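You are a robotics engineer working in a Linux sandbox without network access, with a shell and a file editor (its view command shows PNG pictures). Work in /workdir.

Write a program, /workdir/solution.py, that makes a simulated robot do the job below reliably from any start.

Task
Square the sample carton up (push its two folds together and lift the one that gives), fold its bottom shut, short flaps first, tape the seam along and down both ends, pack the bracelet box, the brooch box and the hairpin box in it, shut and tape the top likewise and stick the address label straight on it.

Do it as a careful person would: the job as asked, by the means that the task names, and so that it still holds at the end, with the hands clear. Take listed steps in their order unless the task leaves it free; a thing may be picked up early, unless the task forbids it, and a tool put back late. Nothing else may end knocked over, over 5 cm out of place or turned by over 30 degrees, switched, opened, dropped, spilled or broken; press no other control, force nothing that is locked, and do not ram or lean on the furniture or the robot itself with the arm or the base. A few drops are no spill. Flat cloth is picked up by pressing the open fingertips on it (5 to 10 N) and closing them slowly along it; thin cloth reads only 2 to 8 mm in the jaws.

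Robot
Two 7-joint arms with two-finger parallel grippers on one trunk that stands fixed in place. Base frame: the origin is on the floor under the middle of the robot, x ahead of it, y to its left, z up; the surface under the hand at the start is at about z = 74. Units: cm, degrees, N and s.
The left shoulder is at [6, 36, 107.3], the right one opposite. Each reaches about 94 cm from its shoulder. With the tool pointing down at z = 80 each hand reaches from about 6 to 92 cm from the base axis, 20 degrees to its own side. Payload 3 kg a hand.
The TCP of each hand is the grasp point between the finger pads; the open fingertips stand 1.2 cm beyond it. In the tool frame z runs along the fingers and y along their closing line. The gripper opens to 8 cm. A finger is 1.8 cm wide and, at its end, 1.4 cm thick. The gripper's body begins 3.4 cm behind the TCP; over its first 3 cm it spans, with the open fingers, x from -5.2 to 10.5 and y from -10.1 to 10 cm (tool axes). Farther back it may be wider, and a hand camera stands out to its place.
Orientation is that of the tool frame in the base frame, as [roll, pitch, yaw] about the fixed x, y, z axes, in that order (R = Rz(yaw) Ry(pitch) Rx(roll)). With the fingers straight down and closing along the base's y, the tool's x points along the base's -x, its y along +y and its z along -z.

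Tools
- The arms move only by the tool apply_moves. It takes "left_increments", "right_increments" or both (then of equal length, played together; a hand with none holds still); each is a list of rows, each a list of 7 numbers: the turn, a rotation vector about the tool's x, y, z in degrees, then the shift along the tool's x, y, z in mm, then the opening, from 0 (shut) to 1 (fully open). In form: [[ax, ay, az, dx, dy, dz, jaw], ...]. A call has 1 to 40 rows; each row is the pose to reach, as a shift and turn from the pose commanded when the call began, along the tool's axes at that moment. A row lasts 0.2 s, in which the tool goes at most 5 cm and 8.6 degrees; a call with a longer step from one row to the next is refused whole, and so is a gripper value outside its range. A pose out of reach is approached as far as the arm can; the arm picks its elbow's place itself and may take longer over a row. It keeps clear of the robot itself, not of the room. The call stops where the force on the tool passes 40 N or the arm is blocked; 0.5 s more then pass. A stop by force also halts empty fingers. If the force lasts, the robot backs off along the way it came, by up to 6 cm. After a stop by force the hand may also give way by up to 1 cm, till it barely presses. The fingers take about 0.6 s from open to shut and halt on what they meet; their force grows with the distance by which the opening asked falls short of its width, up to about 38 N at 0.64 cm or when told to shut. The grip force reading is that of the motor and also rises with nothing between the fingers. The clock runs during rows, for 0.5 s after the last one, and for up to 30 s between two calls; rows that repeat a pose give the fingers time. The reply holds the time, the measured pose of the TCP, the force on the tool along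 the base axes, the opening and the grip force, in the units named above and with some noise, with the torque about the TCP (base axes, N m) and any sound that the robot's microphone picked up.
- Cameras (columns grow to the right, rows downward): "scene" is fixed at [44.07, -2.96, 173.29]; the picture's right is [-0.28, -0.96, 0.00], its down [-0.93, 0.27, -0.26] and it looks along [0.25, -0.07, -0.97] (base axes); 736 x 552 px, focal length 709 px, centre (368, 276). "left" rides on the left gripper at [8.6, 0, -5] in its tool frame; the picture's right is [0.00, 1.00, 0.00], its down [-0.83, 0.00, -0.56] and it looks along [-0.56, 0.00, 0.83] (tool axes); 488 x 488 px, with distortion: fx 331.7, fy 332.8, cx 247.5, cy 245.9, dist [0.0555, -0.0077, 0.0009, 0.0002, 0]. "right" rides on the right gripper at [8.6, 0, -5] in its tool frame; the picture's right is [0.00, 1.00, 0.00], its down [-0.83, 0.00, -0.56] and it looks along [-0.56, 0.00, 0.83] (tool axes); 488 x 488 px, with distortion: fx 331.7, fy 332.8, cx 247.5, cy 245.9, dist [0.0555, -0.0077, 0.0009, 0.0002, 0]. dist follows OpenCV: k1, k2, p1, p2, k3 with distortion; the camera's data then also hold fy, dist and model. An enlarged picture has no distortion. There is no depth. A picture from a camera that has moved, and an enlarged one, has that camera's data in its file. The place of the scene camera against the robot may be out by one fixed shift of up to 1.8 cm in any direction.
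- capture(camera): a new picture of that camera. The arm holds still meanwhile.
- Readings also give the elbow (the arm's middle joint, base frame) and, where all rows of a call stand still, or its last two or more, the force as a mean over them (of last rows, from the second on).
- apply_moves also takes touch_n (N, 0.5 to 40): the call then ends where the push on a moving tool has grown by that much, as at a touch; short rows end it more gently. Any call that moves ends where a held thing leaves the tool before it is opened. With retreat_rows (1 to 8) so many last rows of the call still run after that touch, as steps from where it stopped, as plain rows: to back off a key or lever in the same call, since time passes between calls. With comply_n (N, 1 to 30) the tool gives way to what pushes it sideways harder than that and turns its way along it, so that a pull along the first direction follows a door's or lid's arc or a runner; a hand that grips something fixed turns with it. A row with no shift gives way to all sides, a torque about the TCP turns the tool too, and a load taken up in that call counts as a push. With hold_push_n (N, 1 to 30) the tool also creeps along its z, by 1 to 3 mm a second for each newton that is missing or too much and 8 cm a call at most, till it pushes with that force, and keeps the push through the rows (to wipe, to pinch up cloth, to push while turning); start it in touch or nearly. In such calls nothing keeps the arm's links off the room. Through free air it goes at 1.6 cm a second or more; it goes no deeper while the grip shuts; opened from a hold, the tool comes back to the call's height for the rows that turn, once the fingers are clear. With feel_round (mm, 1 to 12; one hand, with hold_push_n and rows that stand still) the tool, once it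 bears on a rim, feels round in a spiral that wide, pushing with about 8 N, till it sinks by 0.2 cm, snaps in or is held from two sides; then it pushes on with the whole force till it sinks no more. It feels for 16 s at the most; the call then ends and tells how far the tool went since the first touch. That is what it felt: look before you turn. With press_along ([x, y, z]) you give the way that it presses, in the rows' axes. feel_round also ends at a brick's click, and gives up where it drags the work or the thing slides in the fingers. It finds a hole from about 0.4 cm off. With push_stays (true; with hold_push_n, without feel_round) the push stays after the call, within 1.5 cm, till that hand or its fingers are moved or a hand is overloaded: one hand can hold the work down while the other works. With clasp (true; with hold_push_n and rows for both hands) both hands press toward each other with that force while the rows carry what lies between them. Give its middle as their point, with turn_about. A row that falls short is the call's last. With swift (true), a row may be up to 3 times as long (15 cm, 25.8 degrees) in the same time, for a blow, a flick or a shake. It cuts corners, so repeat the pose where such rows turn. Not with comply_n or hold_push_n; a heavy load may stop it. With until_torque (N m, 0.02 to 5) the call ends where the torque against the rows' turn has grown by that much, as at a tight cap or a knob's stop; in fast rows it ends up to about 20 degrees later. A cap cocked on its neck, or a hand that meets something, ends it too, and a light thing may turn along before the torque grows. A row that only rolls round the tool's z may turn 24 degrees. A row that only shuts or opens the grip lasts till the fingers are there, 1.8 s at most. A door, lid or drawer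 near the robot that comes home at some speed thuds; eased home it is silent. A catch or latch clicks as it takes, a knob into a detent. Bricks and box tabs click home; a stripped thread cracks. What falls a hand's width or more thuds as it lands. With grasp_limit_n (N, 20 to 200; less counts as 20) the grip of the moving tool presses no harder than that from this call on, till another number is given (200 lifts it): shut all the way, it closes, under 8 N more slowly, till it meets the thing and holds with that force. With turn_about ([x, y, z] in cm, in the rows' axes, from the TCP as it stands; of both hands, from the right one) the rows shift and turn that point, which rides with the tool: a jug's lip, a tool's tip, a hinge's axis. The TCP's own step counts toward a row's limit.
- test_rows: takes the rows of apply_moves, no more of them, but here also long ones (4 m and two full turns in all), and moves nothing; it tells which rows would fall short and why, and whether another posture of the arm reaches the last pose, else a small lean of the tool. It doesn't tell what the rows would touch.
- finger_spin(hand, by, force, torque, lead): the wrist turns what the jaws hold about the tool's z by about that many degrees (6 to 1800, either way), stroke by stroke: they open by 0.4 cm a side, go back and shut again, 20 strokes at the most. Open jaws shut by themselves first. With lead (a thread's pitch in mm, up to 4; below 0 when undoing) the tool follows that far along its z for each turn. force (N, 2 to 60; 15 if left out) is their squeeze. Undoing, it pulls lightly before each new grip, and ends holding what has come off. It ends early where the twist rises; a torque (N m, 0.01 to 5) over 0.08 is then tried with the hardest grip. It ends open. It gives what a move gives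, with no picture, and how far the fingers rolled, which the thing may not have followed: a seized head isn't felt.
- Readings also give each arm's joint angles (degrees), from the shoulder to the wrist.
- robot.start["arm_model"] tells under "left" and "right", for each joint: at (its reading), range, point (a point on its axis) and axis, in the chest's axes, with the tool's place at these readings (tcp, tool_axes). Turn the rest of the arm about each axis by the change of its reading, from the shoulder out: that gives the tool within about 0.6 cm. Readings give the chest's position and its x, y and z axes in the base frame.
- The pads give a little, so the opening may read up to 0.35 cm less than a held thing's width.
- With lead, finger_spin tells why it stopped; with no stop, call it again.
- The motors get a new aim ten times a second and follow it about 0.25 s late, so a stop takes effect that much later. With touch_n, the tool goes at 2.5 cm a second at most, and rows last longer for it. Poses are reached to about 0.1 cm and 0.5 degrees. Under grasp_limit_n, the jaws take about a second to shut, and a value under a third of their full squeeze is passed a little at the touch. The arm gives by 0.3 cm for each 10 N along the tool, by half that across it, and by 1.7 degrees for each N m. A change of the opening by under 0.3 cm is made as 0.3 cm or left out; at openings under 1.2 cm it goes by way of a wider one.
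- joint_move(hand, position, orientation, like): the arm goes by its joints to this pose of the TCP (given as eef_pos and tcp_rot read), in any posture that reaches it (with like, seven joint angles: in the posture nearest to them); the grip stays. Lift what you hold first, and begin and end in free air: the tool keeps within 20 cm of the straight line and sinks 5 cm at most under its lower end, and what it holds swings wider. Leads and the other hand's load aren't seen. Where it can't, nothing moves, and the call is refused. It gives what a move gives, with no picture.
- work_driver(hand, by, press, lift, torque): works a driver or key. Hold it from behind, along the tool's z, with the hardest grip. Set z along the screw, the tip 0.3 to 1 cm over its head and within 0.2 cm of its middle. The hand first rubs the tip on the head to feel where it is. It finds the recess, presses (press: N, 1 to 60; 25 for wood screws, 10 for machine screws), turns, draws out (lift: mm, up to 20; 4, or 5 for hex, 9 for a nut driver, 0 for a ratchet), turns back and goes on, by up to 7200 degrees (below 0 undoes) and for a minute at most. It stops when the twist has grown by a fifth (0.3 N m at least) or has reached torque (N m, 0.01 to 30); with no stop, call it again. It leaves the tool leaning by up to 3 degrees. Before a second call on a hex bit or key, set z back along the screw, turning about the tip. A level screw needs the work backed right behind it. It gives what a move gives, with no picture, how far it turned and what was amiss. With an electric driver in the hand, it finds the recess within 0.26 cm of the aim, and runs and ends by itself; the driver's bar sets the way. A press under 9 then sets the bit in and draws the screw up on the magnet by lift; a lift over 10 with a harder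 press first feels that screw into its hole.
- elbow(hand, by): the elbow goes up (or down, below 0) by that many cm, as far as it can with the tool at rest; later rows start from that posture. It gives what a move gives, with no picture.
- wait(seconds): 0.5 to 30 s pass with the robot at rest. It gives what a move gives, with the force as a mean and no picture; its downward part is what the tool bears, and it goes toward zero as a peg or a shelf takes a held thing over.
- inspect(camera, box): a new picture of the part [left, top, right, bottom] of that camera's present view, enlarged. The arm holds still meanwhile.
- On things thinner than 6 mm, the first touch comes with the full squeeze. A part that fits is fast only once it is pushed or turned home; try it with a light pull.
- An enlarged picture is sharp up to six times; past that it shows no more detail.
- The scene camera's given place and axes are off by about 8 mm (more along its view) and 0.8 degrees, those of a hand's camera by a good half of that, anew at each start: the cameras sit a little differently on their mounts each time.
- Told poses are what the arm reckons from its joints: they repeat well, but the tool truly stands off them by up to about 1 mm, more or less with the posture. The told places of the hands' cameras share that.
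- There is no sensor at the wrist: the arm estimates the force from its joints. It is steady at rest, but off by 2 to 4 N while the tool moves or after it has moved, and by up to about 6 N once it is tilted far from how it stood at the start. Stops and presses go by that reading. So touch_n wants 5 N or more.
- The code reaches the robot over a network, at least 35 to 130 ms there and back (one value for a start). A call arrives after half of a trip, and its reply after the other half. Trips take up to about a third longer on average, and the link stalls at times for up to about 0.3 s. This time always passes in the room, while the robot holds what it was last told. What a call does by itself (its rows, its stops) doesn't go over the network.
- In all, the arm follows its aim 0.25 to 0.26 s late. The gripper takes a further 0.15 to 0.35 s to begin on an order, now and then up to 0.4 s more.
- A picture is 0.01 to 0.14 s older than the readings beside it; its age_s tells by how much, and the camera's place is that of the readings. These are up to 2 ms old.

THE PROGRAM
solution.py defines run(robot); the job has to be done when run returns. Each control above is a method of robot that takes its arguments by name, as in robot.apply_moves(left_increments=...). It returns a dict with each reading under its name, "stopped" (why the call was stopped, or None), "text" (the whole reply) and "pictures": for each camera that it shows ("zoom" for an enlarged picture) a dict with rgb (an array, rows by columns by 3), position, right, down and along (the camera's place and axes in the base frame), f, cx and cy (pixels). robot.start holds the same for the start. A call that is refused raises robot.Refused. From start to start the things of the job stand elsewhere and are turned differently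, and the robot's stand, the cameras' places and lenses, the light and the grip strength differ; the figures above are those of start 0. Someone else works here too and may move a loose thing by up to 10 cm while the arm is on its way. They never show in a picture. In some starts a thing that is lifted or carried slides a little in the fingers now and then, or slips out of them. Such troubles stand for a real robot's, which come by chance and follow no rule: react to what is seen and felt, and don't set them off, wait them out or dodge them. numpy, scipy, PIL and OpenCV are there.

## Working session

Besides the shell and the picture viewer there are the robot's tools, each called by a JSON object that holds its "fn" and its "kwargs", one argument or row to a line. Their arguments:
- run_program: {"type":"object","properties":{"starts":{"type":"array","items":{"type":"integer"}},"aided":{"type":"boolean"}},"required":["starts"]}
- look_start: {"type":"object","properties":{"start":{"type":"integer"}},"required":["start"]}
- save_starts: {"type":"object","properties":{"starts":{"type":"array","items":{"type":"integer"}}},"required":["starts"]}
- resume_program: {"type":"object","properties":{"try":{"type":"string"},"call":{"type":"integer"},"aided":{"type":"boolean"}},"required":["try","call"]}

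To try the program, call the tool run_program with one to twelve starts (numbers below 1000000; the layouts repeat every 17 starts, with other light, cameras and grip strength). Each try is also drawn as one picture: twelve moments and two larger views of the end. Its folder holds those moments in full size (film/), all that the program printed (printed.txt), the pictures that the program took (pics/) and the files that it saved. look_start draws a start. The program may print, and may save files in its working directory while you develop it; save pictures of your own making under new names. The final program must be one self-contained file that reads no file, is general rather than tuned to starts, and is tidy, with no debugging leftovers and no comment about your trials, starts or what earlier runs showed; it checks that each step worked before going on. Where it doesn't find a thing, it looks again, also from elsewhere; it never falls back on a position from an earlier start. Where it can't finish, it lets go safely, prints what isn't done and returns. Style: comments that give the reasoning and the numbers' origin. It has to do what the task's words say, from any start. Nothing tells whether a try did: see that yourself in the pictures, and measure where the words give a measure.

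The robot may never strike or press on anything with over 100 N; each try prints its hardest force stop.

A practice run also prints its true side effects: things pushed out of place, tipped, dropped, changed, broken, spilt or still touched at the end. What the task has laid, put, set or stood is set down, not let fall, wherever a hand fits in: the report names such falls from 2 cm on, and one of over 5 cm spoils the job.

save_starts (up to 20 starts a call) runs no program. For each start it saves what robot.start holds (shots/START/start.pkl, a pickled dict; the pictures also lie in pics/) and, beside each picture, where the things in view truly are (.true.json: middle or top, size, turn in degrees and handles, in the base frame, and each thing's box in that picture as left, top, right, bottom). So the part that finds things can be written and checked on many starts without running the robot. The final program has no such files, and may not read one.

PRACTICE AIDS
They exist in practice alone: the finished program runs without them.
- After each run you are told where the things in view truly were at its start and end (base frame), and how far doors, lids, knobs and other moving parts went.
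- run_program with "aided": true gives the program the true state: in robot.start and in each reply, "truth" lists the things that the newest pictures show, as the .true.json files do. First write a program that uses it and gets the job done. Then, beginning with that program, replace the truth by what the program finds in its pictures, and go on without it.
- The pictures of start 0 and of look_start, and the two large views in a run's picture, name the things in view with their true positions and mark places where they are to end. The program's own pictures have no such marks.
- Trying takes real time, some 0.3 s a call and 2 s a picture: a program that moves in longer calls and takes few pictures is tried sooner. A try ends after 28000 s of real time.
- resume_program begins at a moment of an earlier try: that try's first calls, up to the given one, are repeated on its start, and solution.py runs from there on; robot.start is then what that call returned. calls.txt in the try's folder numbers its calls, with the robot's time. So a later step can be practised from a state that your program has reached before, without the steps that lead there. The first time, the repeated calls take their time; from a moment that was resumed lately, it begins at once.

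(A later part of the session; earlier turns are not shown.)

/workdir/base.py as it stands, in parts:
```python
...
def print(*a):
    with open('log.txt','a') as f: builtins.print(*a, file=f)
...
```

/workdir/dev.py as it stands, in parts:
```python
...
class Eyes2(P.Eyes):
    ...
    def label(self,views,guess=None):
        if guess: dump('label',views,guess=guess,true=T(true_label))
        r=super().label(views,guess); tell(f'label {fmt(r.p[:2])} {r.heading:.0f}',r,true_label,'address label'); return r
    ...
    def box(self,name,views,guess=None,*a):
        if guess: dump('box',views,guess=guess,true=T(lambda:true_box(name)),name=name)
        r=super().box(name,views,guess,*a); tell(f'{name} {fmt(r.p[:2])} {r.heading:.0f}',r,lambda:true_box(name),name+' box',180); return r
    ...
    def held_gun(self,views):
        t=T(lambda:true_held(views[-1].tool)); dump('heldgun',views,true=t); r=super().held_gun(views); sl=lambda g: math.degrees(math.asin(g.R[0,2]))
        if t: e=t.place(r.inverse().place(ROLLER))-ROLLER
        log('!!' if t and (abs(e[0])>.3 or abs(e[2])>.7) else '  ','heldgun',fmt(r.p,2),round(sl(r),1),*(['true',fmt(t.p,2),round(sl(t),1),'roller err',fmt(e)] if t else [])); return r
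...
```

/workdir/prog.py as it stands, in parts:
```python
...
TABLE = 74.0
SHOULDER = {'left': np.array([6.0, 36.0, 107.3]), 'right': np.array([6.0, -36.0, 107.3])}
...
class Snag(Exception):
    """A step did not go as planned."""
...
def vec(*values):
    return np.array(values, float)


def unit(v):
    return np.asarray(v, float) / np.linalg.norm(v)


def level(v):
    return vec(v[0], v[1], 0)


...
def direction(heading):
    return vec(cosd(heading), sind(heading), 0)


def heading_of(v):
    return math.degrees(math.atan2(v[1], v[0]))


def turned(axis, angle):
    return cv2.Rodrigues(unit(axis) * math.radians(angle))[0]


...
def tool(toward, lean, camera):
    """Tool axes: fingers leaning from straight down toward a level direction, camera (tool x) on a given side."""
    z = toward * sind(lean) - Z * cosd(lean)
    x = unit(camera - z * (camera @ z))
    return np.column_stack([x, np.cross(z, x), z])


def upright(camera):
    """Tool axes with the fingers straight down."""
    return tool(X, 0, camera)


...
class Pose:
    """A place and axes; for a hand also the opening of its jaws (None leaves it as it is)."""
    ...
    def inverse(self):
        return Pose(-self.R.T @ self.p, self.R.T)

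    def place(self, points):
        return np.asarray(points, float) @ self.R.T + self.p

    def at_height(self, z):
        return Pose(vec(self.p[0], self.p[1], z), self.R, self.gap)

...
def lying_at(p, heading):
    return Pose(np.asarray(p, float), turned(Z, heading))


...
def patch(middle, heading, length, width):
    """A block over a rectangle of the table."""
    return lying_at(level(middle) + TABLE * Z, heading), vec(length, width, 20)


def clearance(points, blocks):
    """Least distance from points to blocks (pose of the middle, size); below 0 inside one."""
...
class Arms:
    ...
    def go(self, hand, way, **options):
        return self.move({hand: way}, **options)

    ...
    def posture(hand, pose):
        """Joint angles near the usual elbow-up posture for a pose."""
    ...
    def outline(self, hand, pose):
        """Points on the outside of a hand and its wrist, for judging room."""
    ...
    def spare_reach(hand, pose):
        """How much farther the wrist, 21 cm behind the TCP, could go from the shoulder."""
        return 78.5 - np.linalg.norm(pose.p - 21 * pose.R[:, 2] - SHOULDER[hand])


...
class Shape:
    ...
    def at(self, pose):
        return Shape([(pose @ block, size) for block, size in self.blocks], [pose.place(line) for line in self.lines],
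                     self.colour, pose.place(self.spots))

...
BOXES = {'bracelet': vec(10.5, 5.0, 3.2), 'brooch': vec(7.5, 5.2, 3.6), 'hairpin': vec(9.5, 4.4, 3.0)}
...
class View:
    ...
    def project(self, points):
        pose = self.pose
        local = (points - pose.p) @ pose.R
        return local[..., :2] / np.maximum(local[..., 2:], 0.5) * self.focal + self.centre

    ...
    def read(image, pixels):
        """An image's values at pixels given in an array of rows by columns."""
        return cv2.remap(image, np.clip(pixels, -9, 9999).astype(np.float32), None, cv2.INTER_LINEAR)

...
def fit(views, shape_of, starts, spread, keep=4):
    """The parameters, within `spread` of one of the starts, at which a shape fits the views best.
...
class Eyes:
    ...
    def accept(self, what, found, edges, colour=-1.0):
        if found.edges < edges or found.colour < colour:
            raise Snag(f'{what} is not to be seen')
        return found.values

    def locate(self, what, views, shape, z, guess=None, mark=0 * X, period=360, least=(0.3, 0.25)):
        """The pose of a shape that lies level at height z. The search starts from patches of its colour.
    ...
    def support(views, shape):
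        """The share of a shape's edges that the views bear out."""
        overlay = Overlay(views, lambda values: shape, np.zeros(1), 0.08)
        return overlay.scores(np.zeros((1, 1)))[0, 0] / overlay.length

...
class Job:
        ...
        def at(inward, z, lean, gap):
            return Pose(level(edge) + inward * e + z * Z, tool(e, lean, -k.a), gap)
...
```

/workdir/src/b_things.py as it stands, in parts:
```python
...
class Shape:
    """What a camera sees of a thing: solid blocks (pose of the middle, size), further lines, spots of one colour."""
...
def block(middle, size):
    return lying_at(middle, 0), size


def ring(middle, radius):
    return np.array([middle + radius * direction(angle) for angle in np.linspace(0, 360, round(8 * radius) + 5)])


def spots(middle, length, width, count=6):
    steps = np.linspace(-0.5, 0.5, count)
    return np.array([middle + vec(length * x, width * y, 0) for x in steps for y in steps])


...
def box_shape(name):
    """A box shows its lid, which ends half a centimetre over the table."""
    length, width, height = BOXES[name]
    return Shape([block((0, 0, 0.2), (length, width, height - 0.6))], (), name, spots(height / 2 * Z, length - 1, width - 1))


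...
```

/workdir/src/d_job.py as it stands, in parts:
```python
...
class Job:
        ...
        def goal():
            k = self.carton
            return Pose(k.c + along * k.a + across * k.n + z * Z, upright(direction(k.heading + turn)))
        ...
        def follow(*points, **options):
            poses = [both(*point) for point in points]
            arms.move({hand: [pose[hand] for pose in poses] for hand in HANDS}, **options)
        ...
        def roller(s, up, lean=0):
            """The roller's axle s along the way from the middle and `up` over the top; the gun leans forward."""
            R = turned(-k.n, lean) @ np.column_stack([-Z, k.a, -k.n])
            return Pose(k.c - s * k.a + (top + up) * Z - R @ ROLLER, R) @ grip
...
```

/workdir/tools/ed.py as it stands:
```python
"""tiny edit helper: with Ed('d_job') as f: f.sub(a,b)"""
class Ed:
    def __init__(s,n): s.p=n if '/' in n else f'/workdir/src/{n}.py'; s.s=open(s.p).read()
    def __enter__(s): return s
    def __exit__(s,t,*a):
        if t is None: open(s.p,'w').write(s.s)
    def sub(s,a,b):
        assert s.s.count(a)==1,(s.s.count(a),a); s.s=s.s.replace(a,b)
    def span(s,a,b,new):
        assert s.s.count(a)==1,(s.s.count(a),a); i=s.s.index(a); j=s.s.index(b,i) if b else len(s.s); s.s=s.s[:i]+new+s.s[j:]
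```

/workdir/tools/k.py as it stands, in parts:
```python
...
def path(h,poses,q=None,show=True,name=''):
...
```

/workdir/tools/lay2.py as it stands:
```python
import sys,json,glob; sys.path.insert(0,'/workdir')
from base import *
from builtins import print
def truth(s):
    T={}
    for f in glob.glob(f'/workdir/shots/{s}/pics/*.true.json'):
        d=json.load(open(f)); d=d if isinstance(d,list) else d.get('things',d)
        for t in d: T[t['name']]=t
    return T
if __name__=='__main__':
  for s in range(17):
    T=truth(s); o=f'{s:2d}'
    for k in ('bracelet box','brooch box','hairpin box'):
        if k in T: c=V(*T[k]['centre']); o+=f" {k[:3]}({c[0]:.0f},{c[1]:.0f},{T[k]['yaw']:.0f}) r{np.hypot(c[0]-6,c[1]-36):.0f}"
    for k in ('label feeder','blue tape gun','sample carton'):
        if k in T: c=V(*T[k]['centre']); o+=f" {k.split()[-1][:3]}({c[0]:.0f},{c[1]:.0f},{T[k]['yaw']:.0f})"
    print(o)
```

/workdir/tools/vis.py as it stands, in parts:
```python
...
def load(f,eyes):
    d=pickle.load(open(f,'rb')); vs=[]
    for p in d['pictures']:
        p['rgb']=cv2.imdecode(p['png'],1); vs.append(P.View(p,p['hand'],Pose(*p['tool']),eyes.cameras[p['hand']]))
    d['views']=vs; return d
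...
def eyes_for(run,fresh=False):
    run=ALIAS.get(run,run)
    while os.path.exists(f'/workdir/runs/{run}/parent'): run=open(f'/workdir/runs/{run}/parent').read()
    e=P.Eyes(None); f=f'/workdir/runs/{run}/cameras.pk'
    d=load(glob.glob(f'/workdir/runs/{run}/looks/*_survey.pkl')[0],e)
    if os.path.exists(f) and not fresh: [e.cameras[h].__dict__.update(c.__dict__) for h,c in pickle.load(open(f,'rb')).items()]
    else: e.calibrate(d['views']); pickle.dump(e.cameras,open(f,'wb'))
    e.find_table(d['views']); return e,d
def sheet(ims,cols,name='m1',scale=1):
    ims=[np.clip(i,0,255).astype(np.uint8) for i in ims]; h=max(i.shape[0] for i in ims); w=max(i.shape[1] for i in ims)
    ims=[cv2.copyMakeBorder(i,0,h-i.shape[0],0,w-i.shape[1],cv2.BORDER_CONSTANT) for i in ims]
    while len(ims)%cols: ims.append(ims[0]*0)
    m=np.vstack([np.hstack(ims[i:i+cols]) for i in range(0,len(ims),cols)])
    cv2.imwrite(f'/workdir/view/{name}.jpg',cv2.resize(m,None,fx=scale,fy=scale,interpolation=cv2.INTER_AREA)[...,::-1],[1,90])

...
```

```bash
cd /workdir; cat tools/dry.py; cat tools/k.py; sed -n 1,60p kin.py
```

```text
"""kinematic dry run: python3 tools/dry.py starts [first last] [-v]"""
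import sys,os,pickle,inspect; sys.path.insert(0,'/workdir'); sys.path.insert(0,'/workdir/tools')
os.makedirs('/tmp/dry',exist_ok=True); os.chdir('/tmp/dry')
import kin, lay2, dev
from prog import *
import prog as P
from builtins import print
fmt=dev.fmt
P.Arms.call=dev._call
START=pickle.load(open('/workdir/shots/0/start.pkl','rb'))
A={h:kin.Arm(START,h) for h in HANDS}
def track(a,q,pt,Rt,it=2,gain=0.02,w=20,lam=1.0):
    mid=(a.lo+a.hi)/2; half=(a.hi-a.lo)/2
    for k in range(it):
        pc,Rc,pts,axs=a.fk(q); e=np.r_[pt-pc,w*Rotation.from_matrix(Rt@Rc.T).as_rotvec()]
        J=np.vstack([np.cross(axs,pc-pts).T,w*axs.T]); Jp=J.T@np.linalg.inv(J@J.T+lam*np.eye(6))
        u=(q-mid)/half
        dq=Jp@e+(np.eye(7)-np.linalg.pinv(J)@J)@(-gain*u**3*(k<2)); dq*=min(1,0.4/(np.abs(dq).max()+1e-9))
        q=np.clip(q+np.degrees(dq),a.lo,a.hi)
    pc,Rc,_,_=a.fk(q)
    return q,np.linalg.norm(pt-pc)+angle_between(Rc,Rt)/3
def solve(h,p,R,like):
    a=A[h]; best=None; rs=np.random.RandomState(0); like=np.array(like,float)
    for t in range(8):
        q=np.clip(like+(rs.randn(7)*40 if t else 0),a.lo,a.hi); q,e=track(a,q,p,R,40,0)
        if e<0.3:
            for k in range(25):
                pc,Rc,pts,axs=a.fk(q); J=np.vstack([np.cross(axs,pc-pts).T,20*axs.T])
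                q2,e2=track(a,np.clip(q+(np.eye(7)-np.linalg.pinv(J)@J)@(like-q)*0.4,a.lo,a.hi),p,R,3,0)
                if e2<0.3 and np.linalg.norm(q2-like)<np.linalg.norm(q-like)-0.05: q=q2
                else: break
            if best is None or np.linalg.norm(q-like)<np.linalg.norm(best-like): best=q
            if np.linalg.norm(best-like)<110: break
    return best
def skeleton(h,q):
    p,R,pts,_=A[h].fk(q); t=np.linspace(0,1,7)[:,None]
    c=[(pts[3]+t*(pts[5]-pts[3]),6),(pts[5]+t*(pts[6]-pts[5]),6),(pts[6]+t*(p-13*R[:,2]-pts[6]),4.5),(p-6.5*R[:,2]+(t*2-1)*8*R[:,1],2.8),(p-5*R[:,2]+(t*12.5-3.5)*R[:,0],2)]
    return np.vstack([x for x,_ in c]),np.concatenate([[r]*7 for _,r in c])
def apart(q):
    (a,ra),(b,rb)=skeleton('left',q['left']),skeleton('right',q['right'])
    return (np.linalg.norm(a[:,None]-b[None],axis=2)-ra[:,None]-rb[None]).min()
class Fake:
    class Refused(Exception): pass
    def __init__(s,n,verbose):
        st=pickle.load(open(f'/workdir/shots/{n}/start.pkl','rb')); s.v=verbose
        s.q={h:np.array(st[h+'_joint angles']) for h in HANDS}; s.g={h:8. for h in HANDS}
        s.cmd={h:Pose(*A[h].fk(s.q[h])[:2]) for h in HANDS}; s.start=s.reply(); s.notes=[]; s.job=None
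    def reply(s,stopped=None):
        r=dict(text='',stopped=stopped,pictures=dict(left=None,right=None,scene=None))
        for h in HANDS:
            p,R,_,_=A[h].fk(s.q[h])
            if np.linalg.norm(p-s.cmd[h].p)<1: p,R=s.cmd[h].p,s.cmd[h].R
            r.update({h+'_eef_pos':p,h+'_tcp_rot':Rotation.from_matrix(R).as_euler('xyz',degrees=True),h+'_gripper_width':s.g[h],h+'_ft_force':[0,0,0],h+'_joint angles':s.q[h],h+'_grip_force':0})
        return r
    def where(s):
        fs=[f for f in inspect.stack(0) if f.filename.endswith('prog.py') and isinstance(f.frame.f_locals.get('self'),P.Job)]
        return fs[0]
    def note(s,h,e,m,d,q,kind,low=99):
        w=s.where(); bad=e>0.4 or m<5 or d<1 or low<2
        if bad or s.v: print(f"  {'!' if bad else ' '} {w.function}:{w.lineno} {kind} {h[0].upper()} {fmt(s.cmd[h].p,0)} err{e:.1f} m{m:.0f} apart{d:.0f} low{low:.0f} q{fmt(q,0)}")
    def low(s,h):
        a,r=skeleton(h,s.q[h]); a,r=a[:21],r[:21]
        lo=(a[:,2]-r).min()-TABLE
        for b in (s.job.blocks_for_dry() if s.job else []):
            q=np.abs((a-b[0].p)@b[0].R)-np.asarray(b[1])/2; lo=min(lo,(np.linalg.norm(np.maximum(q,0),axis=1)-r).min())
        return lo
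    def apply_moves(s,left_increments=None,right_increments=None,**o):
        rows={h:r for h,r in (('left',left_increments),('right',right_increments)) if r}; base=dict(s.cmd); W={h:[0,99,None,99] for h in rows}; d=99
        for i in range(len(next(iter(rows.values())))):
            for h,r in rows.items():
                t=base[h]@Pose(vec(*r[i][3:6])/10,Rotation.from_rotvec(r[i][:3],degrees=True).as_matrix())
                assert np.linalg.norm(t.p-s.cmd[h].p)<5.01 and angle_between(t.R,s.cmd[h].R)<8.61
                s.q[h],e=track(A[h],s.q[h],t.p,t.R,4); s.cmd[h]=t; s.g[h]=r[i][6]*8; m=A[h].margin(s.q[h])
                W[h][0]=max(W[h][0],e); W[h][3]=min(W[h][3],s.low(h))
                if m<W[h][1]: W[h][1:3]=m,s.q[h]
            d=min(d,apart(s.q))
        for h in rows:
            s.note(h,W[h][0],W[h][1],d,W[h][2] if W[h][1]<5 else s.q[h],'a',W[h][3])
            if W[h][0]>0.9:
                q=solve(h,s.cmd[h].p,s.cmd[h].R,s.q[h])
                if q is not None: s.q[h]=q
            if s.g[h]<0.01:
                w=s.where(); n=w.frame.f_locals.get('name')
                s.g[h]=BOXES[n][1] if n in BOXES else 2.2 if 'gun' in w.function or 'tape' in w.function else 0.3
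        return s.reply('as was asked' if 'touch_n' in o and s.where().function=='open_tube' else None)
    def joint_move(s,hand,position,orientation,like):
        t=Pose(vec(*position),Rotation.from_euler('xyz',orientation,degrees=True).as_matrix()); q=solve(hand,t.p,t.R,like)
        if q is None:
            w=s.where(); print(f'  ! {w.function}:{w.lineno} {hand} NO IK {fmt(t.p)} spare {Arms.spare_reach(hand,t):.1f}'); raise s.Refused('no way')
        s.q[hand]=q; s.cmd[hand]=t; s.note(hand,0,A[hand].margin(q),apart(s.q)-2,q,'j',s.low(hand)); return s.reply()
    def wait(s,seconds): return s.reply()
    def capture(s,camera): return s.reply()
class DryEyes(dev.TrueEyes):
    def look(s,*h): return [None]*len(h)
    def calibrate(s,p): pass
    def gun(s,p,g=None): return dev.true_gun()
    def label(s,p,g=None): return dev.true_label()
    def box(s,name,p,g=None): return g or dev.true_box(name)
    def carton(s,p,g,loose=()): return g
    def held_box(s,*a): pass
    def packed_box(s,*a): pass
    def stuck_label(s,*a): pass
    def held_gun(s,*a): return Pose(vec(3.3,0,0),P.tool(X,23.4,X))
def blocks_for_dry(j):
    b=[]
    if j.label: b.append(j.feeder_block())
    b+=[(p,BOXES[n]) for n,p in j.boxes.items()]
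    k=j.carton
    if k and k.stage!='lying' and k.skew>80:
        b.append((lying_at(k.c+(TABLE+k.rim)/2*Z,k.heading),vec(LONG,WIDE,k.rim-TABLE)))
    return b
P.Job.blocks_for_dry=blocks_for_dry
def dry(n,first=0,last=99,verbose=False,patch=None):
    r=Fake(n,False); dev.setup(r); T=lay2.truth(n)
    if 'blue tape gun' not in T: T['blue tape gun']=dict(centre=[65,-58,77],yaw=0)
    dev.note(dict(truth=list(T.values()))); job=P.Job(r); job.eyes=DryEyes(job.arms); r.job=job
    for i,(name,step) in enumerate(job.steps()):
        if i>last: break
        if 0<i<first: continue
        r.v=verbose and i>=first
        if i==first and first>1: job.carton=Carton(job.work_place,job.SEAM,'bottom up' if i<10 else 'upright',90) if i>5 else replace(job.carton,c=job.flat_place,heading=-90,skew=20 if i==4 else 2) if i<5 else Carton(job.work_place+WIDE/2*(direction(job.SEAM+90)-direction(job.SEAM+28)),job.SEAM,'bottom up',28)
        if i==first and patch: patch(job)
        if r.v: print(' STEP',i,name)
        try: step()
        except (Snag,r.Refused) as e: print('  FAIL',i,name,e); return
    return job
def best_like(h,poses,n=5,tries=40):
    a=A[h]; rs=np.random.RandomState(1); out=[]
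    for t in range(tries):
        q,e=track(a,rs.uniform(a.lo*0.7,a.hi*0.7),poses[0].p,poses[0].R,60,0.02)
        if e>0.3: continue
        q0=q.copy(); m=99; E=0; last=poses[0]; el=200; s6=99
        for g in poses[1:]:
            c=max(1,int(max(np.linalg.norm(g.p-last.p)/2,angle_between(g.R,last.R)/4))); rv=rotvec(last.R.T@g.R)
            for i in range(1,c+1):
                q,e=track(a,q,last.p+(g.p-last.p)*i/c,last.R@Rotation.from_rotvec(rv*i/c,degrees=True).as_matrix(),3); m=min(m,a.margin(q)); E=max(E,e); el=min(el,a.fk(q)[2][3][2])
            last=g
        out.append((min(m,30)-10*E+0.1*el,m,E,el,q0,q))
    for o in sorted(out,key=lambda o:-o[0])[:n]: print(f'  m{o[1]:.0f} err{o[2]:.1f} elbow{o[3]:.0f}',fmt(o[4],0),'->',fmt(o[5],0))
if __name__=='__main__':
    a=[x for x in sys.argv[1:] if x!='-v']
    for n in eval(f'[{a[0]}]'):
        print('start',n); j=dry(n,*map(int,a[1:]),verbose='-v' in sys.argv)
import sys,pickle; sys.path.insert(0,'/workdir')
from kin import *
from builtins import print
START=pickle.load(open('/workdir/shots/0/start.pkl','rb'))
A={h:Arm(START,h) for h in HANDS}
HOME={'left':V(10,0,0,125,0,55,10),'right':V(10,0,0,125,0,55,10)}
def path(h,poses,q=None,show=True,name=''):
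    a=A[h]; q=HOME[h] if q is None else q
    p0,R0,_,_=a.fk(q); out=[]
    for p,R in poses:
        n=max(1,int(max(np.linalg.norm(p-p0)/5,ang(R,R0)/10))+1); rv=Rot.from_matrix(R0.T@R).as_rotvec(); worst=0
        for i in range(1,n+1):
            q,e=a.ik(p0+(p-p0)*i/n,R0@Rot.from_rotvec(rv*i/n).as_matrix(),q,iters=8 if i<n else 40); 
        pts=a.fk(q)[2]
        if show: print(name,h[0],fmt(p,0),'err%.1f'%e,'q',fmt(q,0),'m%.0f'%a.margin(q),'elbow',fmt(pts[3],0),'wrist',fmt(pts[5],0))
        p0,R0=p,R; out.append((q,e))
    return out
def lean(d,a): return unit(d*math.sin(math.radians(a))-Z*math.cos(math.radians(a)))
def posture(h,p,R,n=1):
    """elbow-up postures with the wrist well bent, best first"""
    a=A[h]; s=1 if h=='left' else -1; out=[]
    az=math.degrees(math.atan2(p[1]-36*s,p[0]-6))
    for q5 in (-120,0,120):
        for q7 in (-150,-45,60):
            for sw in (0,35):
                q0=V(-s*az-sw,20+sw/2,sw*1.3,115,q5,60,q7)
                q,e=a.ik(p,R,q0,iters=50)
                if e<0.2:
                    el=a.fk(q)[2][3]
                    out.append((min(a.margin(q),q[5],45)+0.1*(el[2]-130),q,el))
    out.sort(key=lambda t:-t[0]); return out[:n]
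from base import *
def skew_rot(a, t):
    K = np.array([[0, -a[2], a[1]], [a[2], 0, -a[0]], [-a[1], a[0], 0]])
    return np.eye(3) + math.sin(t) * K + (1 - math.cos(t)) * K @ K
class Arm:
    def __init__(s, start, h):
        m = start['arm_model'][h]; c = V(*start['chest position']); A = np.array(start['chest axes']).T
        s.q0 = V(*m['at']); s.lo, s.hi = np.array(m['range']).T
        s.pt = np.array(m['point']) @ A.T + c; s.ax = np.array([unit(a) for a in m['axis']]) @ A.T
        s.tcp = A @ V(*m['tcp']) + c; s.R = Rot.from_matrix(A @ np.array(m['tool_axes']).T).as_matrix()
    def fk(s, q):
        R = np.eye(3); t = np.zeros(3); pts = np.empty((7, 3)); axs = np.empty((7, 3))
        for i in range(7):
            pts[i] = R @ s.pt[i] + t; axs[i] = R @ s.ax[i]
            R = R @ skew_rot(s.ax[i], math.radians(q[i] - s.q0[i])); t = pts[i] - R @ s.pt[i]
        return R @ s.tcp + t, R @ s.R, pts, axs
    def ik(s, p, R, q, iters=60, rest=None):
        q = np.array(q, float); mid = (s.lo + s.hi) / 2; half = (s.hi - s.lo) / 2
        for k in range(iters):
            pc, Rc, pts, axs = s.fk(q)
            e = np.r_[p - pc, 20 * Rot.from_matrix(R @ Rc.T).as_rotvec()]
            J = np.vstack([np.cross(axs, pc - pts).T, 20 * axs.T])
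            Jp = J.T @ np.linalg.inv(J @ J.T + 2 * np.eye(6))
            u = (q - mid) / half; g = -0.15 * u ** 7 if rest is None else np.radians(rest - q) * 0.2 - 0.3 * u ** 9
            dq = Jp @ e + (np.eye(7) - np.linalg.pinv(J) @ J) @ g
            dq *= min(1, 0.3 / (np.abs(dq).max() + 1e-9))
            q = np.clip(q + np.degrees(dq), s.lo, s.hi)
            if np.linalg.norm(e) < 0.02 and np.abs(dq).max() < 2e-3: break
        pc, Rc, pts, _ = s.fk(q)
        return q, np.linalg.norm(p - pc) + ang(R, Rc) / 3
    def margin(s, q): return float(np.minimum(q - s.lo, s.hi - q).min())
```

```bash
cd /workdir; cat > /tmp/v1.py <<'EOF'
import sys; sys.path.insert(0,'/workdir/tools')
from vis import *
e,_=eyes_for('076_start36')
ims=[]
for f in sorted(glob.glob('runs/076_start36/looks/*stock.pkl'))[1:]:
    d=load(f,e); t=d['truth'].get('blue tape gun'); print(f,t)
    for v in d['views']:
        if v.hand!='right': continue
        ims.append(v.rgb*1.2)
sheet(ims,3)
EOF
python3 /tmp/v1.py; sed -n 190,215p runs/076_start36/log.txt | cut -c1-200; sed -n 196,225p runs/076_start40/log.txt | cut -c1-200
```

```text
runs/076_start36/looks/0189_stock.pkl {'name': 'blue tape gun', 'centre': [61.8, -72.0, 76.7], 'size': [30.7, 12.5, 5.8], 'yaw': -165.0, 'tilt': 176, 'foot_top_z': [72.7, 80.8], 'handles': [[71.2, -71.2, 76.1]]}
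runs/076_start36/looks/0205_stock.pkl {'name': 'blue tape gun', 'centre': [61.8, -72.0, 76.7], 'size': [30.7, 12.5, 5.8], 'yaw': -165.0, 'tilt': 176, 'foot_top_z': [72.7, 80.8], 'handles': [[71.2, -71.2, 76.1]]}
#169 j R[67.7 -34.4 119.1] F[-3 2 -4] w2.2/31 q[-91 64 99 126 -71 19 8] 
#  moved blue tape gun [65.4 -68.8 109.0] y15 (#168) -> [68.8 -35.9 113.2] y9 t90
#170 a R[65.5 -31.1 111.9] F[-3 1 2] w0.0/24 in row 5 (right hand): the held thing left the tool; the commanded pose is now the measured one heard: thud
!! SETBACK #170 stopped in row 5 (right hand): the held thing left the tool; the commanded pose is now the measured one tape_seam:1438 go:220
#171 a L[51.1 -8.6 93.4] F[0 2 6] w5.4 
#172 a L[50.5 -7.2 96.5] F[-1 2 0] w5.4 
#173 a L[50.5 -7.2 108.6] F[0 2 -1] w5.4 
#174 a R[65.5 -31.1 111.9] F[-3 2 3] w2.0 
#175 a L[50.5 -7.2 110.5] F[-1 1 0] w5.4 
#176 a L[50.5 -7.2 114.5] F[1 1 -0] w5.4 R[65.5 -31.1 114.0] F[-3 0 0] w2.0 
#177 j L[54.0 17.2 114.0] F[1 0 0] w5.4 q[21 -16 2 130 -7 51 1] 
#178 j R[54.0 -55.0 114.0] F[-0 -0 -0] w2.0 q[-24 -16 0 130 8 51 -54] 
#  moved blue tape gun [68.8 -35.9 113.2] y9 (#169) -> [61.8 -72.0 76.7] y-165 t176
#179 a L[54.0 17.0 114.0] F[0 1 1] w8.0 R[54.0 -55.1 114.0] F[-1 -1 0] w8.0 
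#182 j R[64.0 -65.0 110.0] F[-0 2 1] w8.0 q[-29 17 3 92 -1 72 -141] 
#183 j L[64.0 27.0 110.0] F[1 0 2] w8.0 q[9 6 0 107 -0 67 -106] 
#186 j R[70.1 -49.0 108.0] F[0 0 0] w8.0 q[-24 19 15 92 -5 69 -188] 
#187 j L[70.0 11.0 108.0] F[0 1 1] w8.0 q[17 25 6 83 -3 72 -157] 
!! unseen the tape gun is not to be seen e0.22 c0.37 #189
!! SETBACK #189 the tape gun is not to be seen take_stock:883 gun:780
#190 a L[70.0 11.0 108.0] F[0 1 1] w8.0 
#191 a R[70.0 -49.0 108.0] F[-1 -0 2] w8.0 
#192 a L[70.0 11.0 109.9] F[0 1 2] w8.0 R[70.1 -49.0 110.0] F[-0 1 -1] w8.0 
#193 a L[70.0 11.0 114.0] F[2 1 2] w8.0 R[70.0 -49.0 114.1] F[-0 -1 1] w8.0 
#194 j R[46.0 -55.0 114.0] F[0 1 -0] w8.0 q[-29 -29 1 141 10 54 -13] 
#195 j L[46.0 17.0 114.0] F[2 0 1] w8.0 q[26 -29 1 141 -8 54 52] 
#173 a R[64.5 -28.3 106.0] F[-2 -1 -2] w2.2/31 
#  moved blue tape gun [67.2 -32.3 106.1] y29 (#172) -> [65.9 -30.1 100.5] y-51 t91
#174 a R[62.7 -25.6 106.0] F[-1 -1 2] w0.0/24 in row 10 (right hand): the held thing left the tool; the commanded pose is now the measured one heard: thud
!! SETBACK #174 stopped in row 10 (right hand): the held thing left the tool; the commanded pose is now the measured one tape_seam:1443 go:220
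#175 a L[51.1 -8.7 93.4] F[1 1 5] w5.4 
#176 a L[50.5 -7.4 96.5] F[1 0 -0] w5.5 
#177 a L[50.5 -7.4 108.5] F[0 -1 -1] w5.5 
#178 a R[62.6 -25.6 106.0] F[-0 -1 2] w2.0 
#179 a L[50.5 -7.4 110.6] F[1 -0 -0] w5.5 R[62.6 -25.6 110.0] F[-2 2 2] w2.0 
#180 a L[50.5 -7.4 114.5] F[1 -0 -0] w5.5 R[62.6 -25.6 114.0] F[-3 1 2] w2.0 
#181 j R[54.0 -55.0 114.0] F[2 1 2] w2.0 q[-24 -16 1 130 8 51 -54] 
#182 j L[54.0 17.1 113.9] F[1 -0 -0] w5.5 q[23 -16 0 130 -7 51 1] 
#183 a L[54.0 16.9 113.9] F[1 1 0] w8.0 R[54.0 -55.0 114.0] F[-0 1 1] w8.0 
#186 j R[64.0 -65.0 110.0] F[-0 0 0] w8.0 q[-29 17 3 92 -1 71 -141] 
#  moved blue tape gun [65.9 -30.1 100.5] y-51 (#173) -> [87.3 -51.4 76.9] y104 t0
#187 j L[64.1 27.0 110.0] F[-1 -1 -0] w8.0 q[14 6 -6 107 0 67 -107] 
#190 j R[70.0 -49.0 108.0] F[-0 -2 2] w8.0 q[-24 19 15 93 -5 69 -188] 
#191 j L[70.0 11.0 108.0] F[-2 1 -1] w8.0 q[17 25 6 83 -2 72 -157] 
   gun [91.4 -60.0] 105 err[-0.1 -0.2] 0.9 e0.68 c0.66 
   label [85.1 -2.9] -5 err[-0.0 -0.0] -0.3 e0.66 c0.74 
   carton bot [55.0 -14.0] h-57.7 sk87 l109 r111 n53 f52 err[-0.0 -0.1] 0.3 e0.44 c0.00 true 53 53
   carton bot [55.0 -14.0] h-57.7 sk87 l109 r111 n54 f53 err[-0.0 -0.1] 0.3 e0.44 c0.00 true 53 53
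!! unseen the carton is not to be seen e0.11 c0.05 #193
!! unseen the carton is not to be seen e0.06 c0.12 #193
   bracelet [77.9 18.0] 0 err[-0.1 0.0] 0.2 e0.69 c0.79 
   brooch [40.0 16.0] 90 err[0.0 -0.0] -0.1 e0.51 c0.71 
   hairpin [56.6 13.1] 46 err[-0.0 -0.0] 0.2 e0.53 c0.66 
STEP 7 clear_workplace call 193
#194 a L[70.0 11.0 109.7] F[-1 0 -1] w8.0 
#195 j L[40.1 16.0 109.8] F[-0 1 0] w8.0 q[30 -28 0 143 0 65 -60] 
```

View /workdir/view/m1.jpg

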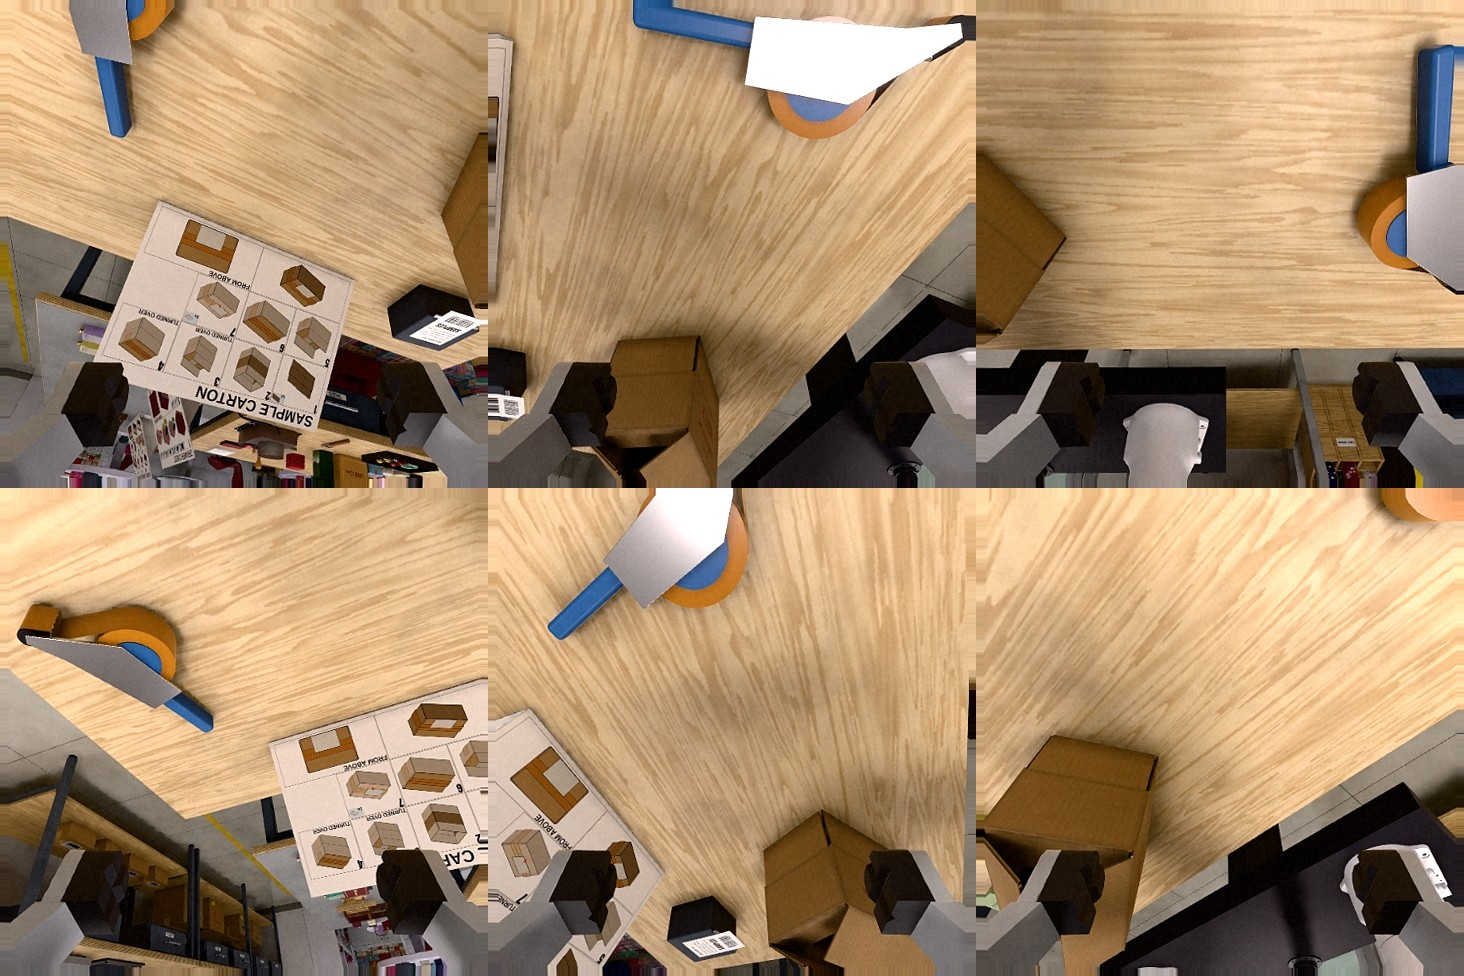

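```bash
cd /workdir; cat > /tmp/v2.py <<'EOF'
import sys; sys.path.insert(0,'/workdir/tools')
from vis import *
import lay2
for n in range(17):
    T=lay2.truth(n); o=f'{n:2d}'
    for k,s in (('sample carton','C'),('blue tape gun','G'),('address label','L'),('bracelet box','bra'),('brooch box','bro'),('hairpin box','hai')):
        t=T.get(k); o+=f" {s}({t['centre'][0]:.0f},{t['centre'][1]:.0f}/{t['yaw']+(90 if k=='address label' else 0):.0f})" if t else f' {s}?'
    o+=' '+' '.join(f"{k[:6]}({t['centre'][0]:.0f},{t['centre'][1]:.0f}/{t['yaw']:.0f} {t['size'][0]:.0f}x{t['size'][1]:.0f}x{t['size'][2]:.0f})" for k,t in T.items() if 'centre' in t and not any(w in k for w in ('carton','gun','label','box','flap','wall')))
    print(o)
e,_=eyes_for('076_start36')
ims=[]
G=Pose(vec(71.2,-71.2,76.1),turned(Z,-165)@turned(X,180))
for f,i in (('0189',3),('0205',1),('0205',3)):
    d=load(f'runs/076_start36/looks/{f}_stock.pkl',e); v=d['views'][i]
    u,w=np.meshgrid(np.arange(-8,27,.04),np.arange(10,-7,-.04))
    P_=(G@Pose(0*X,turned(Y,0))).place(np.dstack([u,w,u*0-2.9]))
    im=v.read(v.rgb,v.project(P_)).copy()
    for x in range(-5,27,5): cv2.line(im,(int((x+8)/.04),0),(int((x+8)/.04),500),(0,255,0),1)
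    for y in (-5,0,5): cv2.line(im,(0,int((10-y)/.04)),(900,int((10-y)/.04)),(0,255,0),1)
    ims.append(im)
sheet(ims,1,scale=0.9)
EOF
python3 /tmp/v2.py
```

```text
 0 C(65,-18/-82) G(67,-52/-23) L(73,19/-10) bra(69,1/-71) bro(57,6/-169) hai(52,20/26) 
 1 C? G(64,-63/-9) L(79,3/25) bra(64,-7/43) bro(50,20/-126) hai(49,7/39) 
 2 C? G? L(84,-2/6) bra(70,-5/139) bro(55,-10/152) hai(66,8/34) 
 3 C(73,-32/-86) G? L(85,-1/-2) bra(73,-12/-14) bro(64,-9/126) hai(70,9/-90) 
 4 C(66,-14/-93) G(69,-51/13) L(78,18/-8) bra(68,7/150) bro(52,12/-61) hai(51,26/151) 
 5 C(62,-18/-71) G(65,-53/-8) L(83,13/-3) bra(72,8/-147) bro(57,6/-18) hai(60,28/-96) 
 6 C(71,-32/-111) G? L(85,-3/-5) bra(60,-10/-139) bro(49,-10/-76) hai(57,13/-44) 
 7 C(76,-26/-102) G? L(89,1/-25) bra(76,2/-4) bro(81,19/95) hai(54,-6/-114) 
 8 C(57,-30/-55) G? L(77,1/-25) bra(47,-11/102) bro(65,2/123) hai(50,-0/126) 
 9 C? G(78,-54/-3) L(91,11/12) bra(68,-0/-85) bro(65,12/116) hai(66,22/-113) leafle(103,-23/-85 42x19x26)
10 C(65,-25/-94) G? L(85,9/1) bra(74,-2/-75) bro(65,14/-99) hai(51,-7/92) 
11 C(77,-22/-99) G? L(88,9/-8) bra(74,-0/-32) bro(63,-3/94) hai(74,14/-169) 
12 C(63,-24/-62) G(77,-57/18) L(88,6/28) bra(67,-4/-69) bro(59,14/-2) hai(72,16/-143) 
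13 C? G? L(78,4/-6) bra(60,-7/-177) bro(46,0/-57) hai(83,21/166) 
14 C(60,-19/-101) G(63,-56/7) L(80,10/-18) bra(53,11/-41) bro(65,-1/37) hai(59,27/178) 
15 C(68,-8/-91) G(70,-54/24) L(86,9/16) bra(71,11/-99) bro(53,9/-12) hai(69,28/110) 
16 C(70,-33/-108) G? L(82,-0/4) bra(57,-14/70) bro(70,-9/-6) hai(69,7/11) 
```

View /workdir/view/m1.jpg

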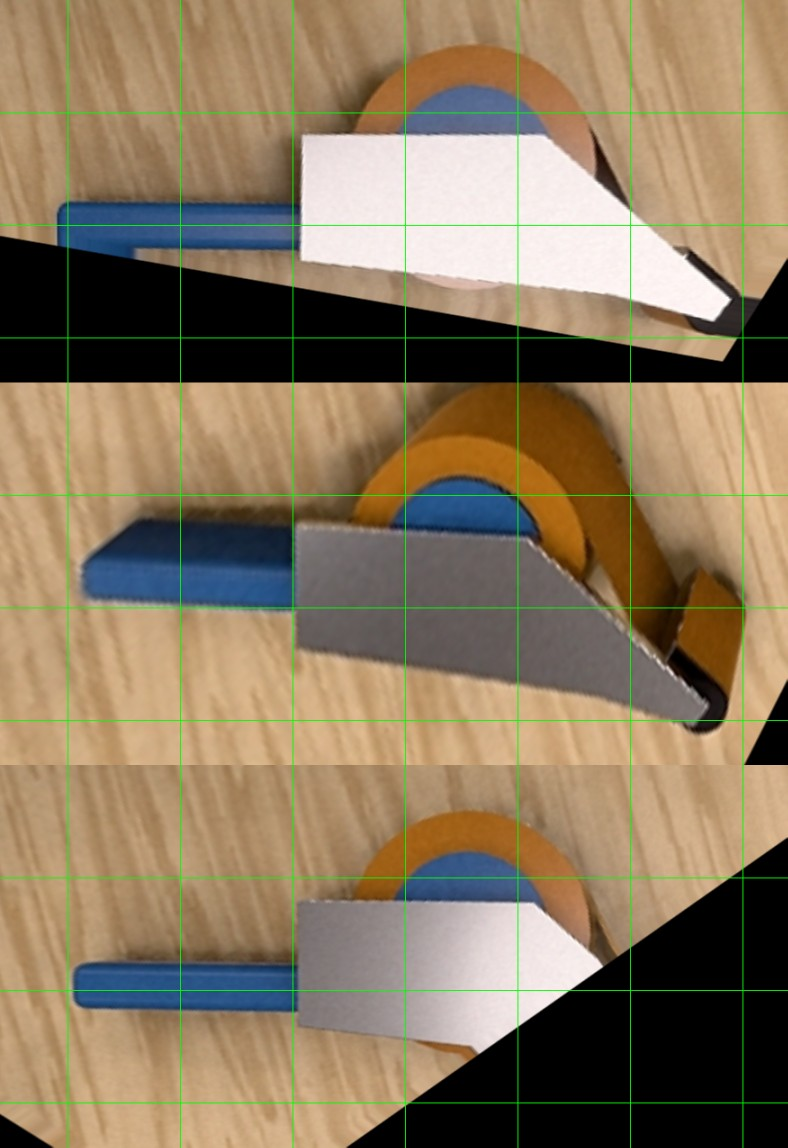

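```bash
cd /workdir; cp -r src view/src_076
cat > /tmp/e1.py <<'EOF'
from ed import Ed
with Ed('a_base') as f:
    f.sub('''    def park(self, *hands''','''    def crossing(self, hand, goal):
        """A straight way to the goal on which the hand spins in the sense that its last joint has room for."""
        start, side = self.aim[hand], 1 if hand == 'left' else -1
        spin = (side * (self.posture(hand, goal)[6] - self.posture(hand, start)[6])
                + heading_of(goal.p - SHOULDER[hand]) - heading_of(start.p - SHOULDER[hand]))
        lean = Rotation.from_matrix((turned(Z, spin) @ start.R).T @ goal.R).as_rotvec()
        return [Pose(start.p + t * (goal.p - start.p), turned(Z, t * spin) @ start.R @ cv2.Rodrigues(t * lean)[0], start.gap)
                for t in np.linspace(0, 1, 17)]

    def carry(self, hand, goal, load, blocks):
        """Take a load (points in the tool's axes) to over the goal, no higher than it must go: it might slip."""
        way = self.crossing(hand, goal)
        points = np.vstack([part - pose.p[2] * Z for pose in way for part in (pose.place(load), self.outline(hand, pose))])
        z = max(way[0].p[2], goal.p[2])
        while clearance(points + z * Z, blocks) < 1.5 and z < 125:
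            z += 1
        self.go(hand, [self.within_reach(hand, pose.at_height(z)) for pose in way], step=2.5, settle=1)

    def park(self, *hands''')
    f.span('    def column(self','    def follow(','''    def within_reach(self, hand, pose):
        """The pose, drawn toward the shoulder where the reach ends."""
        while self.spare_reach(hand, pose) < -0.5:
            pose += unit(level(SHOULDER[hand] - pose.p)) / 2
        return pose

    def column(self, hand, pose, z):
        """The way up from a pose to height z."""
        return [self.within_reach(hand, pose.at_height(height))
                for height in np.linspace(pose.p[2], z, math.ceil((z - pose.p[2]) / 4) + 1)[1:]]

''')
    f.sub("Pose(vec(45, 30, 108), upright(-X)), 'right': Pose(vec(45, -45, 108)","Pose(vec(45, 42, 108), upright(-X)), 'right': Pose(vec(45, -45, 108)")
with Ed('b_things') as f:
    f.span('# The tape gun lies on its side.','# The label lies on its feeder','''# The tape gun's axes: from the handle's middle toward the nose, to the roll's side, and away from the steel plate.
ROLL, ROLLER = vec(13.0, 2.65, 0), vec(23.2, -3.2, 0)       # their middles; the radii are 5.35 and 1.2
NOSE_TIP = vec(24.4, 0, -2.9)       # how far the nose and the plate stand out
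TAIL = vec(-4, 0, 0)
HANDLE = block((0.7, 0, 0), (12.85, 2.0, 2.45))
PLATE = polygon([vec(u, v, -2.9) for u, v in ((5.3, 4), (16, 4), (24.2, -3.2), (23.5, -4.2), (19, -3.1), (5.3, -1.55))])
GUN_BODY = block((14.85, 1.8, -0.25), (19.1, 12.4, 5.3))

GUN = Shape([HANDLE], [ring(ROLL + 2.4 * Z, 5.35), ring(ROLL + 2.4 * Z, 3.64), ring(ROLLER + (0.3, 0.1, 2.4), 1.2)],
            'blue', np.vstack([spots(ROLL + 2.4 * Z, 4.4, 4.4, 4), spots(vec(0.7, 0, 1.25), 11, 1, 5)]))
GUN_PLATE_UP = Shape([block((-0.2, 0, 0), (11, 2.0, 2.45))],
                     [PLATE, ring(ROLL - 2.4 * Z, 5.35, 15, 165), ring(ROLL - 2.4 * Z, 3.64, 22, 158)],
                     'blue', spots(vec(-0.2, 0, -1.25), 10, 1.2))
# Seen from ahead, the tape's two edges on their way to the roller.
GUN_NOSE = Shape([], [np.linspace((19, -4.2, w), (23.2, -4.4, w), 9) for w in (-2.4, 2.4)], 'tape',
                 spots(0 * X, 2.5, 4, 4) @ turned(X, 90) + (21.8, -4.4, 0))

# The ways it can rest: its pose at heading 0, what shows then, and the middle of the largest blue patch.
GUN_RESTS = {'plate down': (lying_at((0, 0, TABLE + 2.9), 0), GUN, ROLL),
             'plate up': (Pose((TABLE + 2.1) * Z, turned(Y, -4) @ turned(X, 180)), GUN_PLATE_UP, 0 * X)}


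def gun_rest(gun):
    return max(GUN_RESTS, key=lambda rest: GUN_RESTS[rest][0].R[2] @ gun.R[2])


def gun_grip(slide=0.0, turn=0.0):
    """The hand's pose in the gun's axes. It leans so that the handle's tail bears on it: the gun is nose-heavy.

    The jaws leave the gun free to slide along itself and to turn about that tail.
    """
    tail = vec(-5, 0, 1.2)
    return Pose(tail + slide * X, turned(Y, turn)) @ Pose(vec(3.47, 0, 0.08) - tail, tool(X, 27, X))


''')
    f.span('def ring(','def spots(','''def ring(middle, radius, first=0, last=360):
    angles = np.linspace(first, last, round(radius * (last - first) / 45) + 5)
    return np.array([middle + radius * direction(angle) for angle in angles])


def polygon(corners):
    return np.vstack([np.linspace(a, b, round(np.linalg.norm(b - a)) + 1) for a, b in zip(corners, corners[1:] + corners[:1])])


''')
with Ed('c_eyes') as f:
    f.span('    def box(self, name','    def label(self','''    def box(self, name, views, guess=None):
        return self.locate(f'the {name} box', views, box_shape(name), TABLE + BOXES[name][2] / 2, guess, period=180)

    def gun(self, views, guess=None, fallen=False):
        """The gun's pose; after a fall it may rest in any of its ways."""
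        found = []
        for rest in GUN_RESTS if fallen else [gun_rest(guess) if guess else 'plate down']:
            pose, shape, mark = GUN_RESTS[rest]
            turn = Pose(0 * X, pose.R)
            with contextlib.suppress(Snag):
                gun = self.locate('the tape gun', views, shape.at(turn), pose.p[2], guess and guess @ turn.inverse(),
                                  turn.place(mark), least=(0.4, 0.4)) @ turn
                found.append((self.support(views, shape.at(gun)), gun))
        if not found:
            raise Snag('the tape gun is not to be seen')
        return max(found, key=lambda option: option[0])[1]

''')
    f.span('    def held_gun(self',None,'''    def gun_turn(self, view, hand):
        """How far the held gun has turned in the jaws. Only the other hand's camera, facing the nose, tells that."""
        found = fit([view], lambda values: GUN_NOSE.at(hand @ gun_grip(0, values[0]).inverse()), [(0,)], (10,))
        return self.accept("the gun's nose", found, 0.35)[0]

    def gun_slide(self, view, turn):
        """How far the held gun has slid along itself, seen from the hand that holds it."""
        found = fit([view], lambda values: GUN.at(view.tool @ gun_grip(values[0], turn).inverse()), [(0,)], (2.5,))
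        return self.accept('the gun in the hand', found, 0.3)[0]
''')
EOF
PYTHONPATH=tools python3 /tmp/e1.py; grep -n "GUN_MIDDLE\|ROLL_RADIUS" -r src dev.py tools | cut -c1-140; grep -n "REFUSED" -B6 -A8 runs/076_start39/log.txt | cut -c1-170 | head -50
```

```text
dev.py:41:    p=tpose(D.truth['blue tape gun'])@lying_at((-9.3,-1.7,0),0); p.p[2]=TABLE+GUN_MIDDLE; return p
31-#29 a R[65.5 4.3 76.5] F[2 -1 -1] w7.4 
32-#30 a R[65.5 4.3 76.5] F[2 -1 -0] w4.9/22 
33-#31 a R[65.5 4.3 81.5] F[2 -1 -3] w4.9/22 
34-#  moved bracelet box [65.6 4.1 75.6] y-147 (#30) -> [65.6 4.1 80.6] y-147 t0
35-#32 a R[65.5 4.3 97.1] F[2 -2 -1] w4.9/22 
36-#  moved bracelet box [65.6 4.1 80.6] y-147 (#31) -> [65.5 4.1 96.2] y-147 t0
37:#33 REFUSED joint_move it found no way there; nothing moved
38-#33 j R[45.0 -45.0 97.0] F[0 -1 -2] w4.9/22 q[-19 -17 7 153 3 43 -15] 
39-#  moved bracelet box [65.5 4.1 96.2] y-147 (#32) -> [45.0 -45.0 96.1] y90 t15
40:#34 REFUSED joint_move it found no way there; nothing moved
41-!! SETBACK #33 it found no way there; nothing moved clear_workplace:993 carry_box:1071
42-#34 j R[65.5 4.2 97.0] F[1 -2 -0] w4.9/22 q[47 37 -13 81 -8 64 -83] 
43-#  moved bracelet box [45.0 -45.0 96.1] y90 (#33) -> [65.6 4.0 96.1] y-147 t0
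44-#35 a R[65.5 4.2 79.5] F[0 -1 1] w4.9/22 
45-#  moved bracelet box [65.6 4.0 96.1] y-147 (#34) -> [65.6 4.0 78.6] y-147 t0
46-#36 a R[65.5 4.2 76.5] F[1 -1 -0] w4.9/21 in row 14 (right hand): the force on the tool changed by as much as was asked; the commanded pose now 
47-#  moved bracelet box [65.6 4.0 78.6] y-147 (#35) -> [65.6 4.1 75.6] y-147 t0
48-#37 a R[65.5 4.2 76.5] F[0 -1 -0] w7.4 
```

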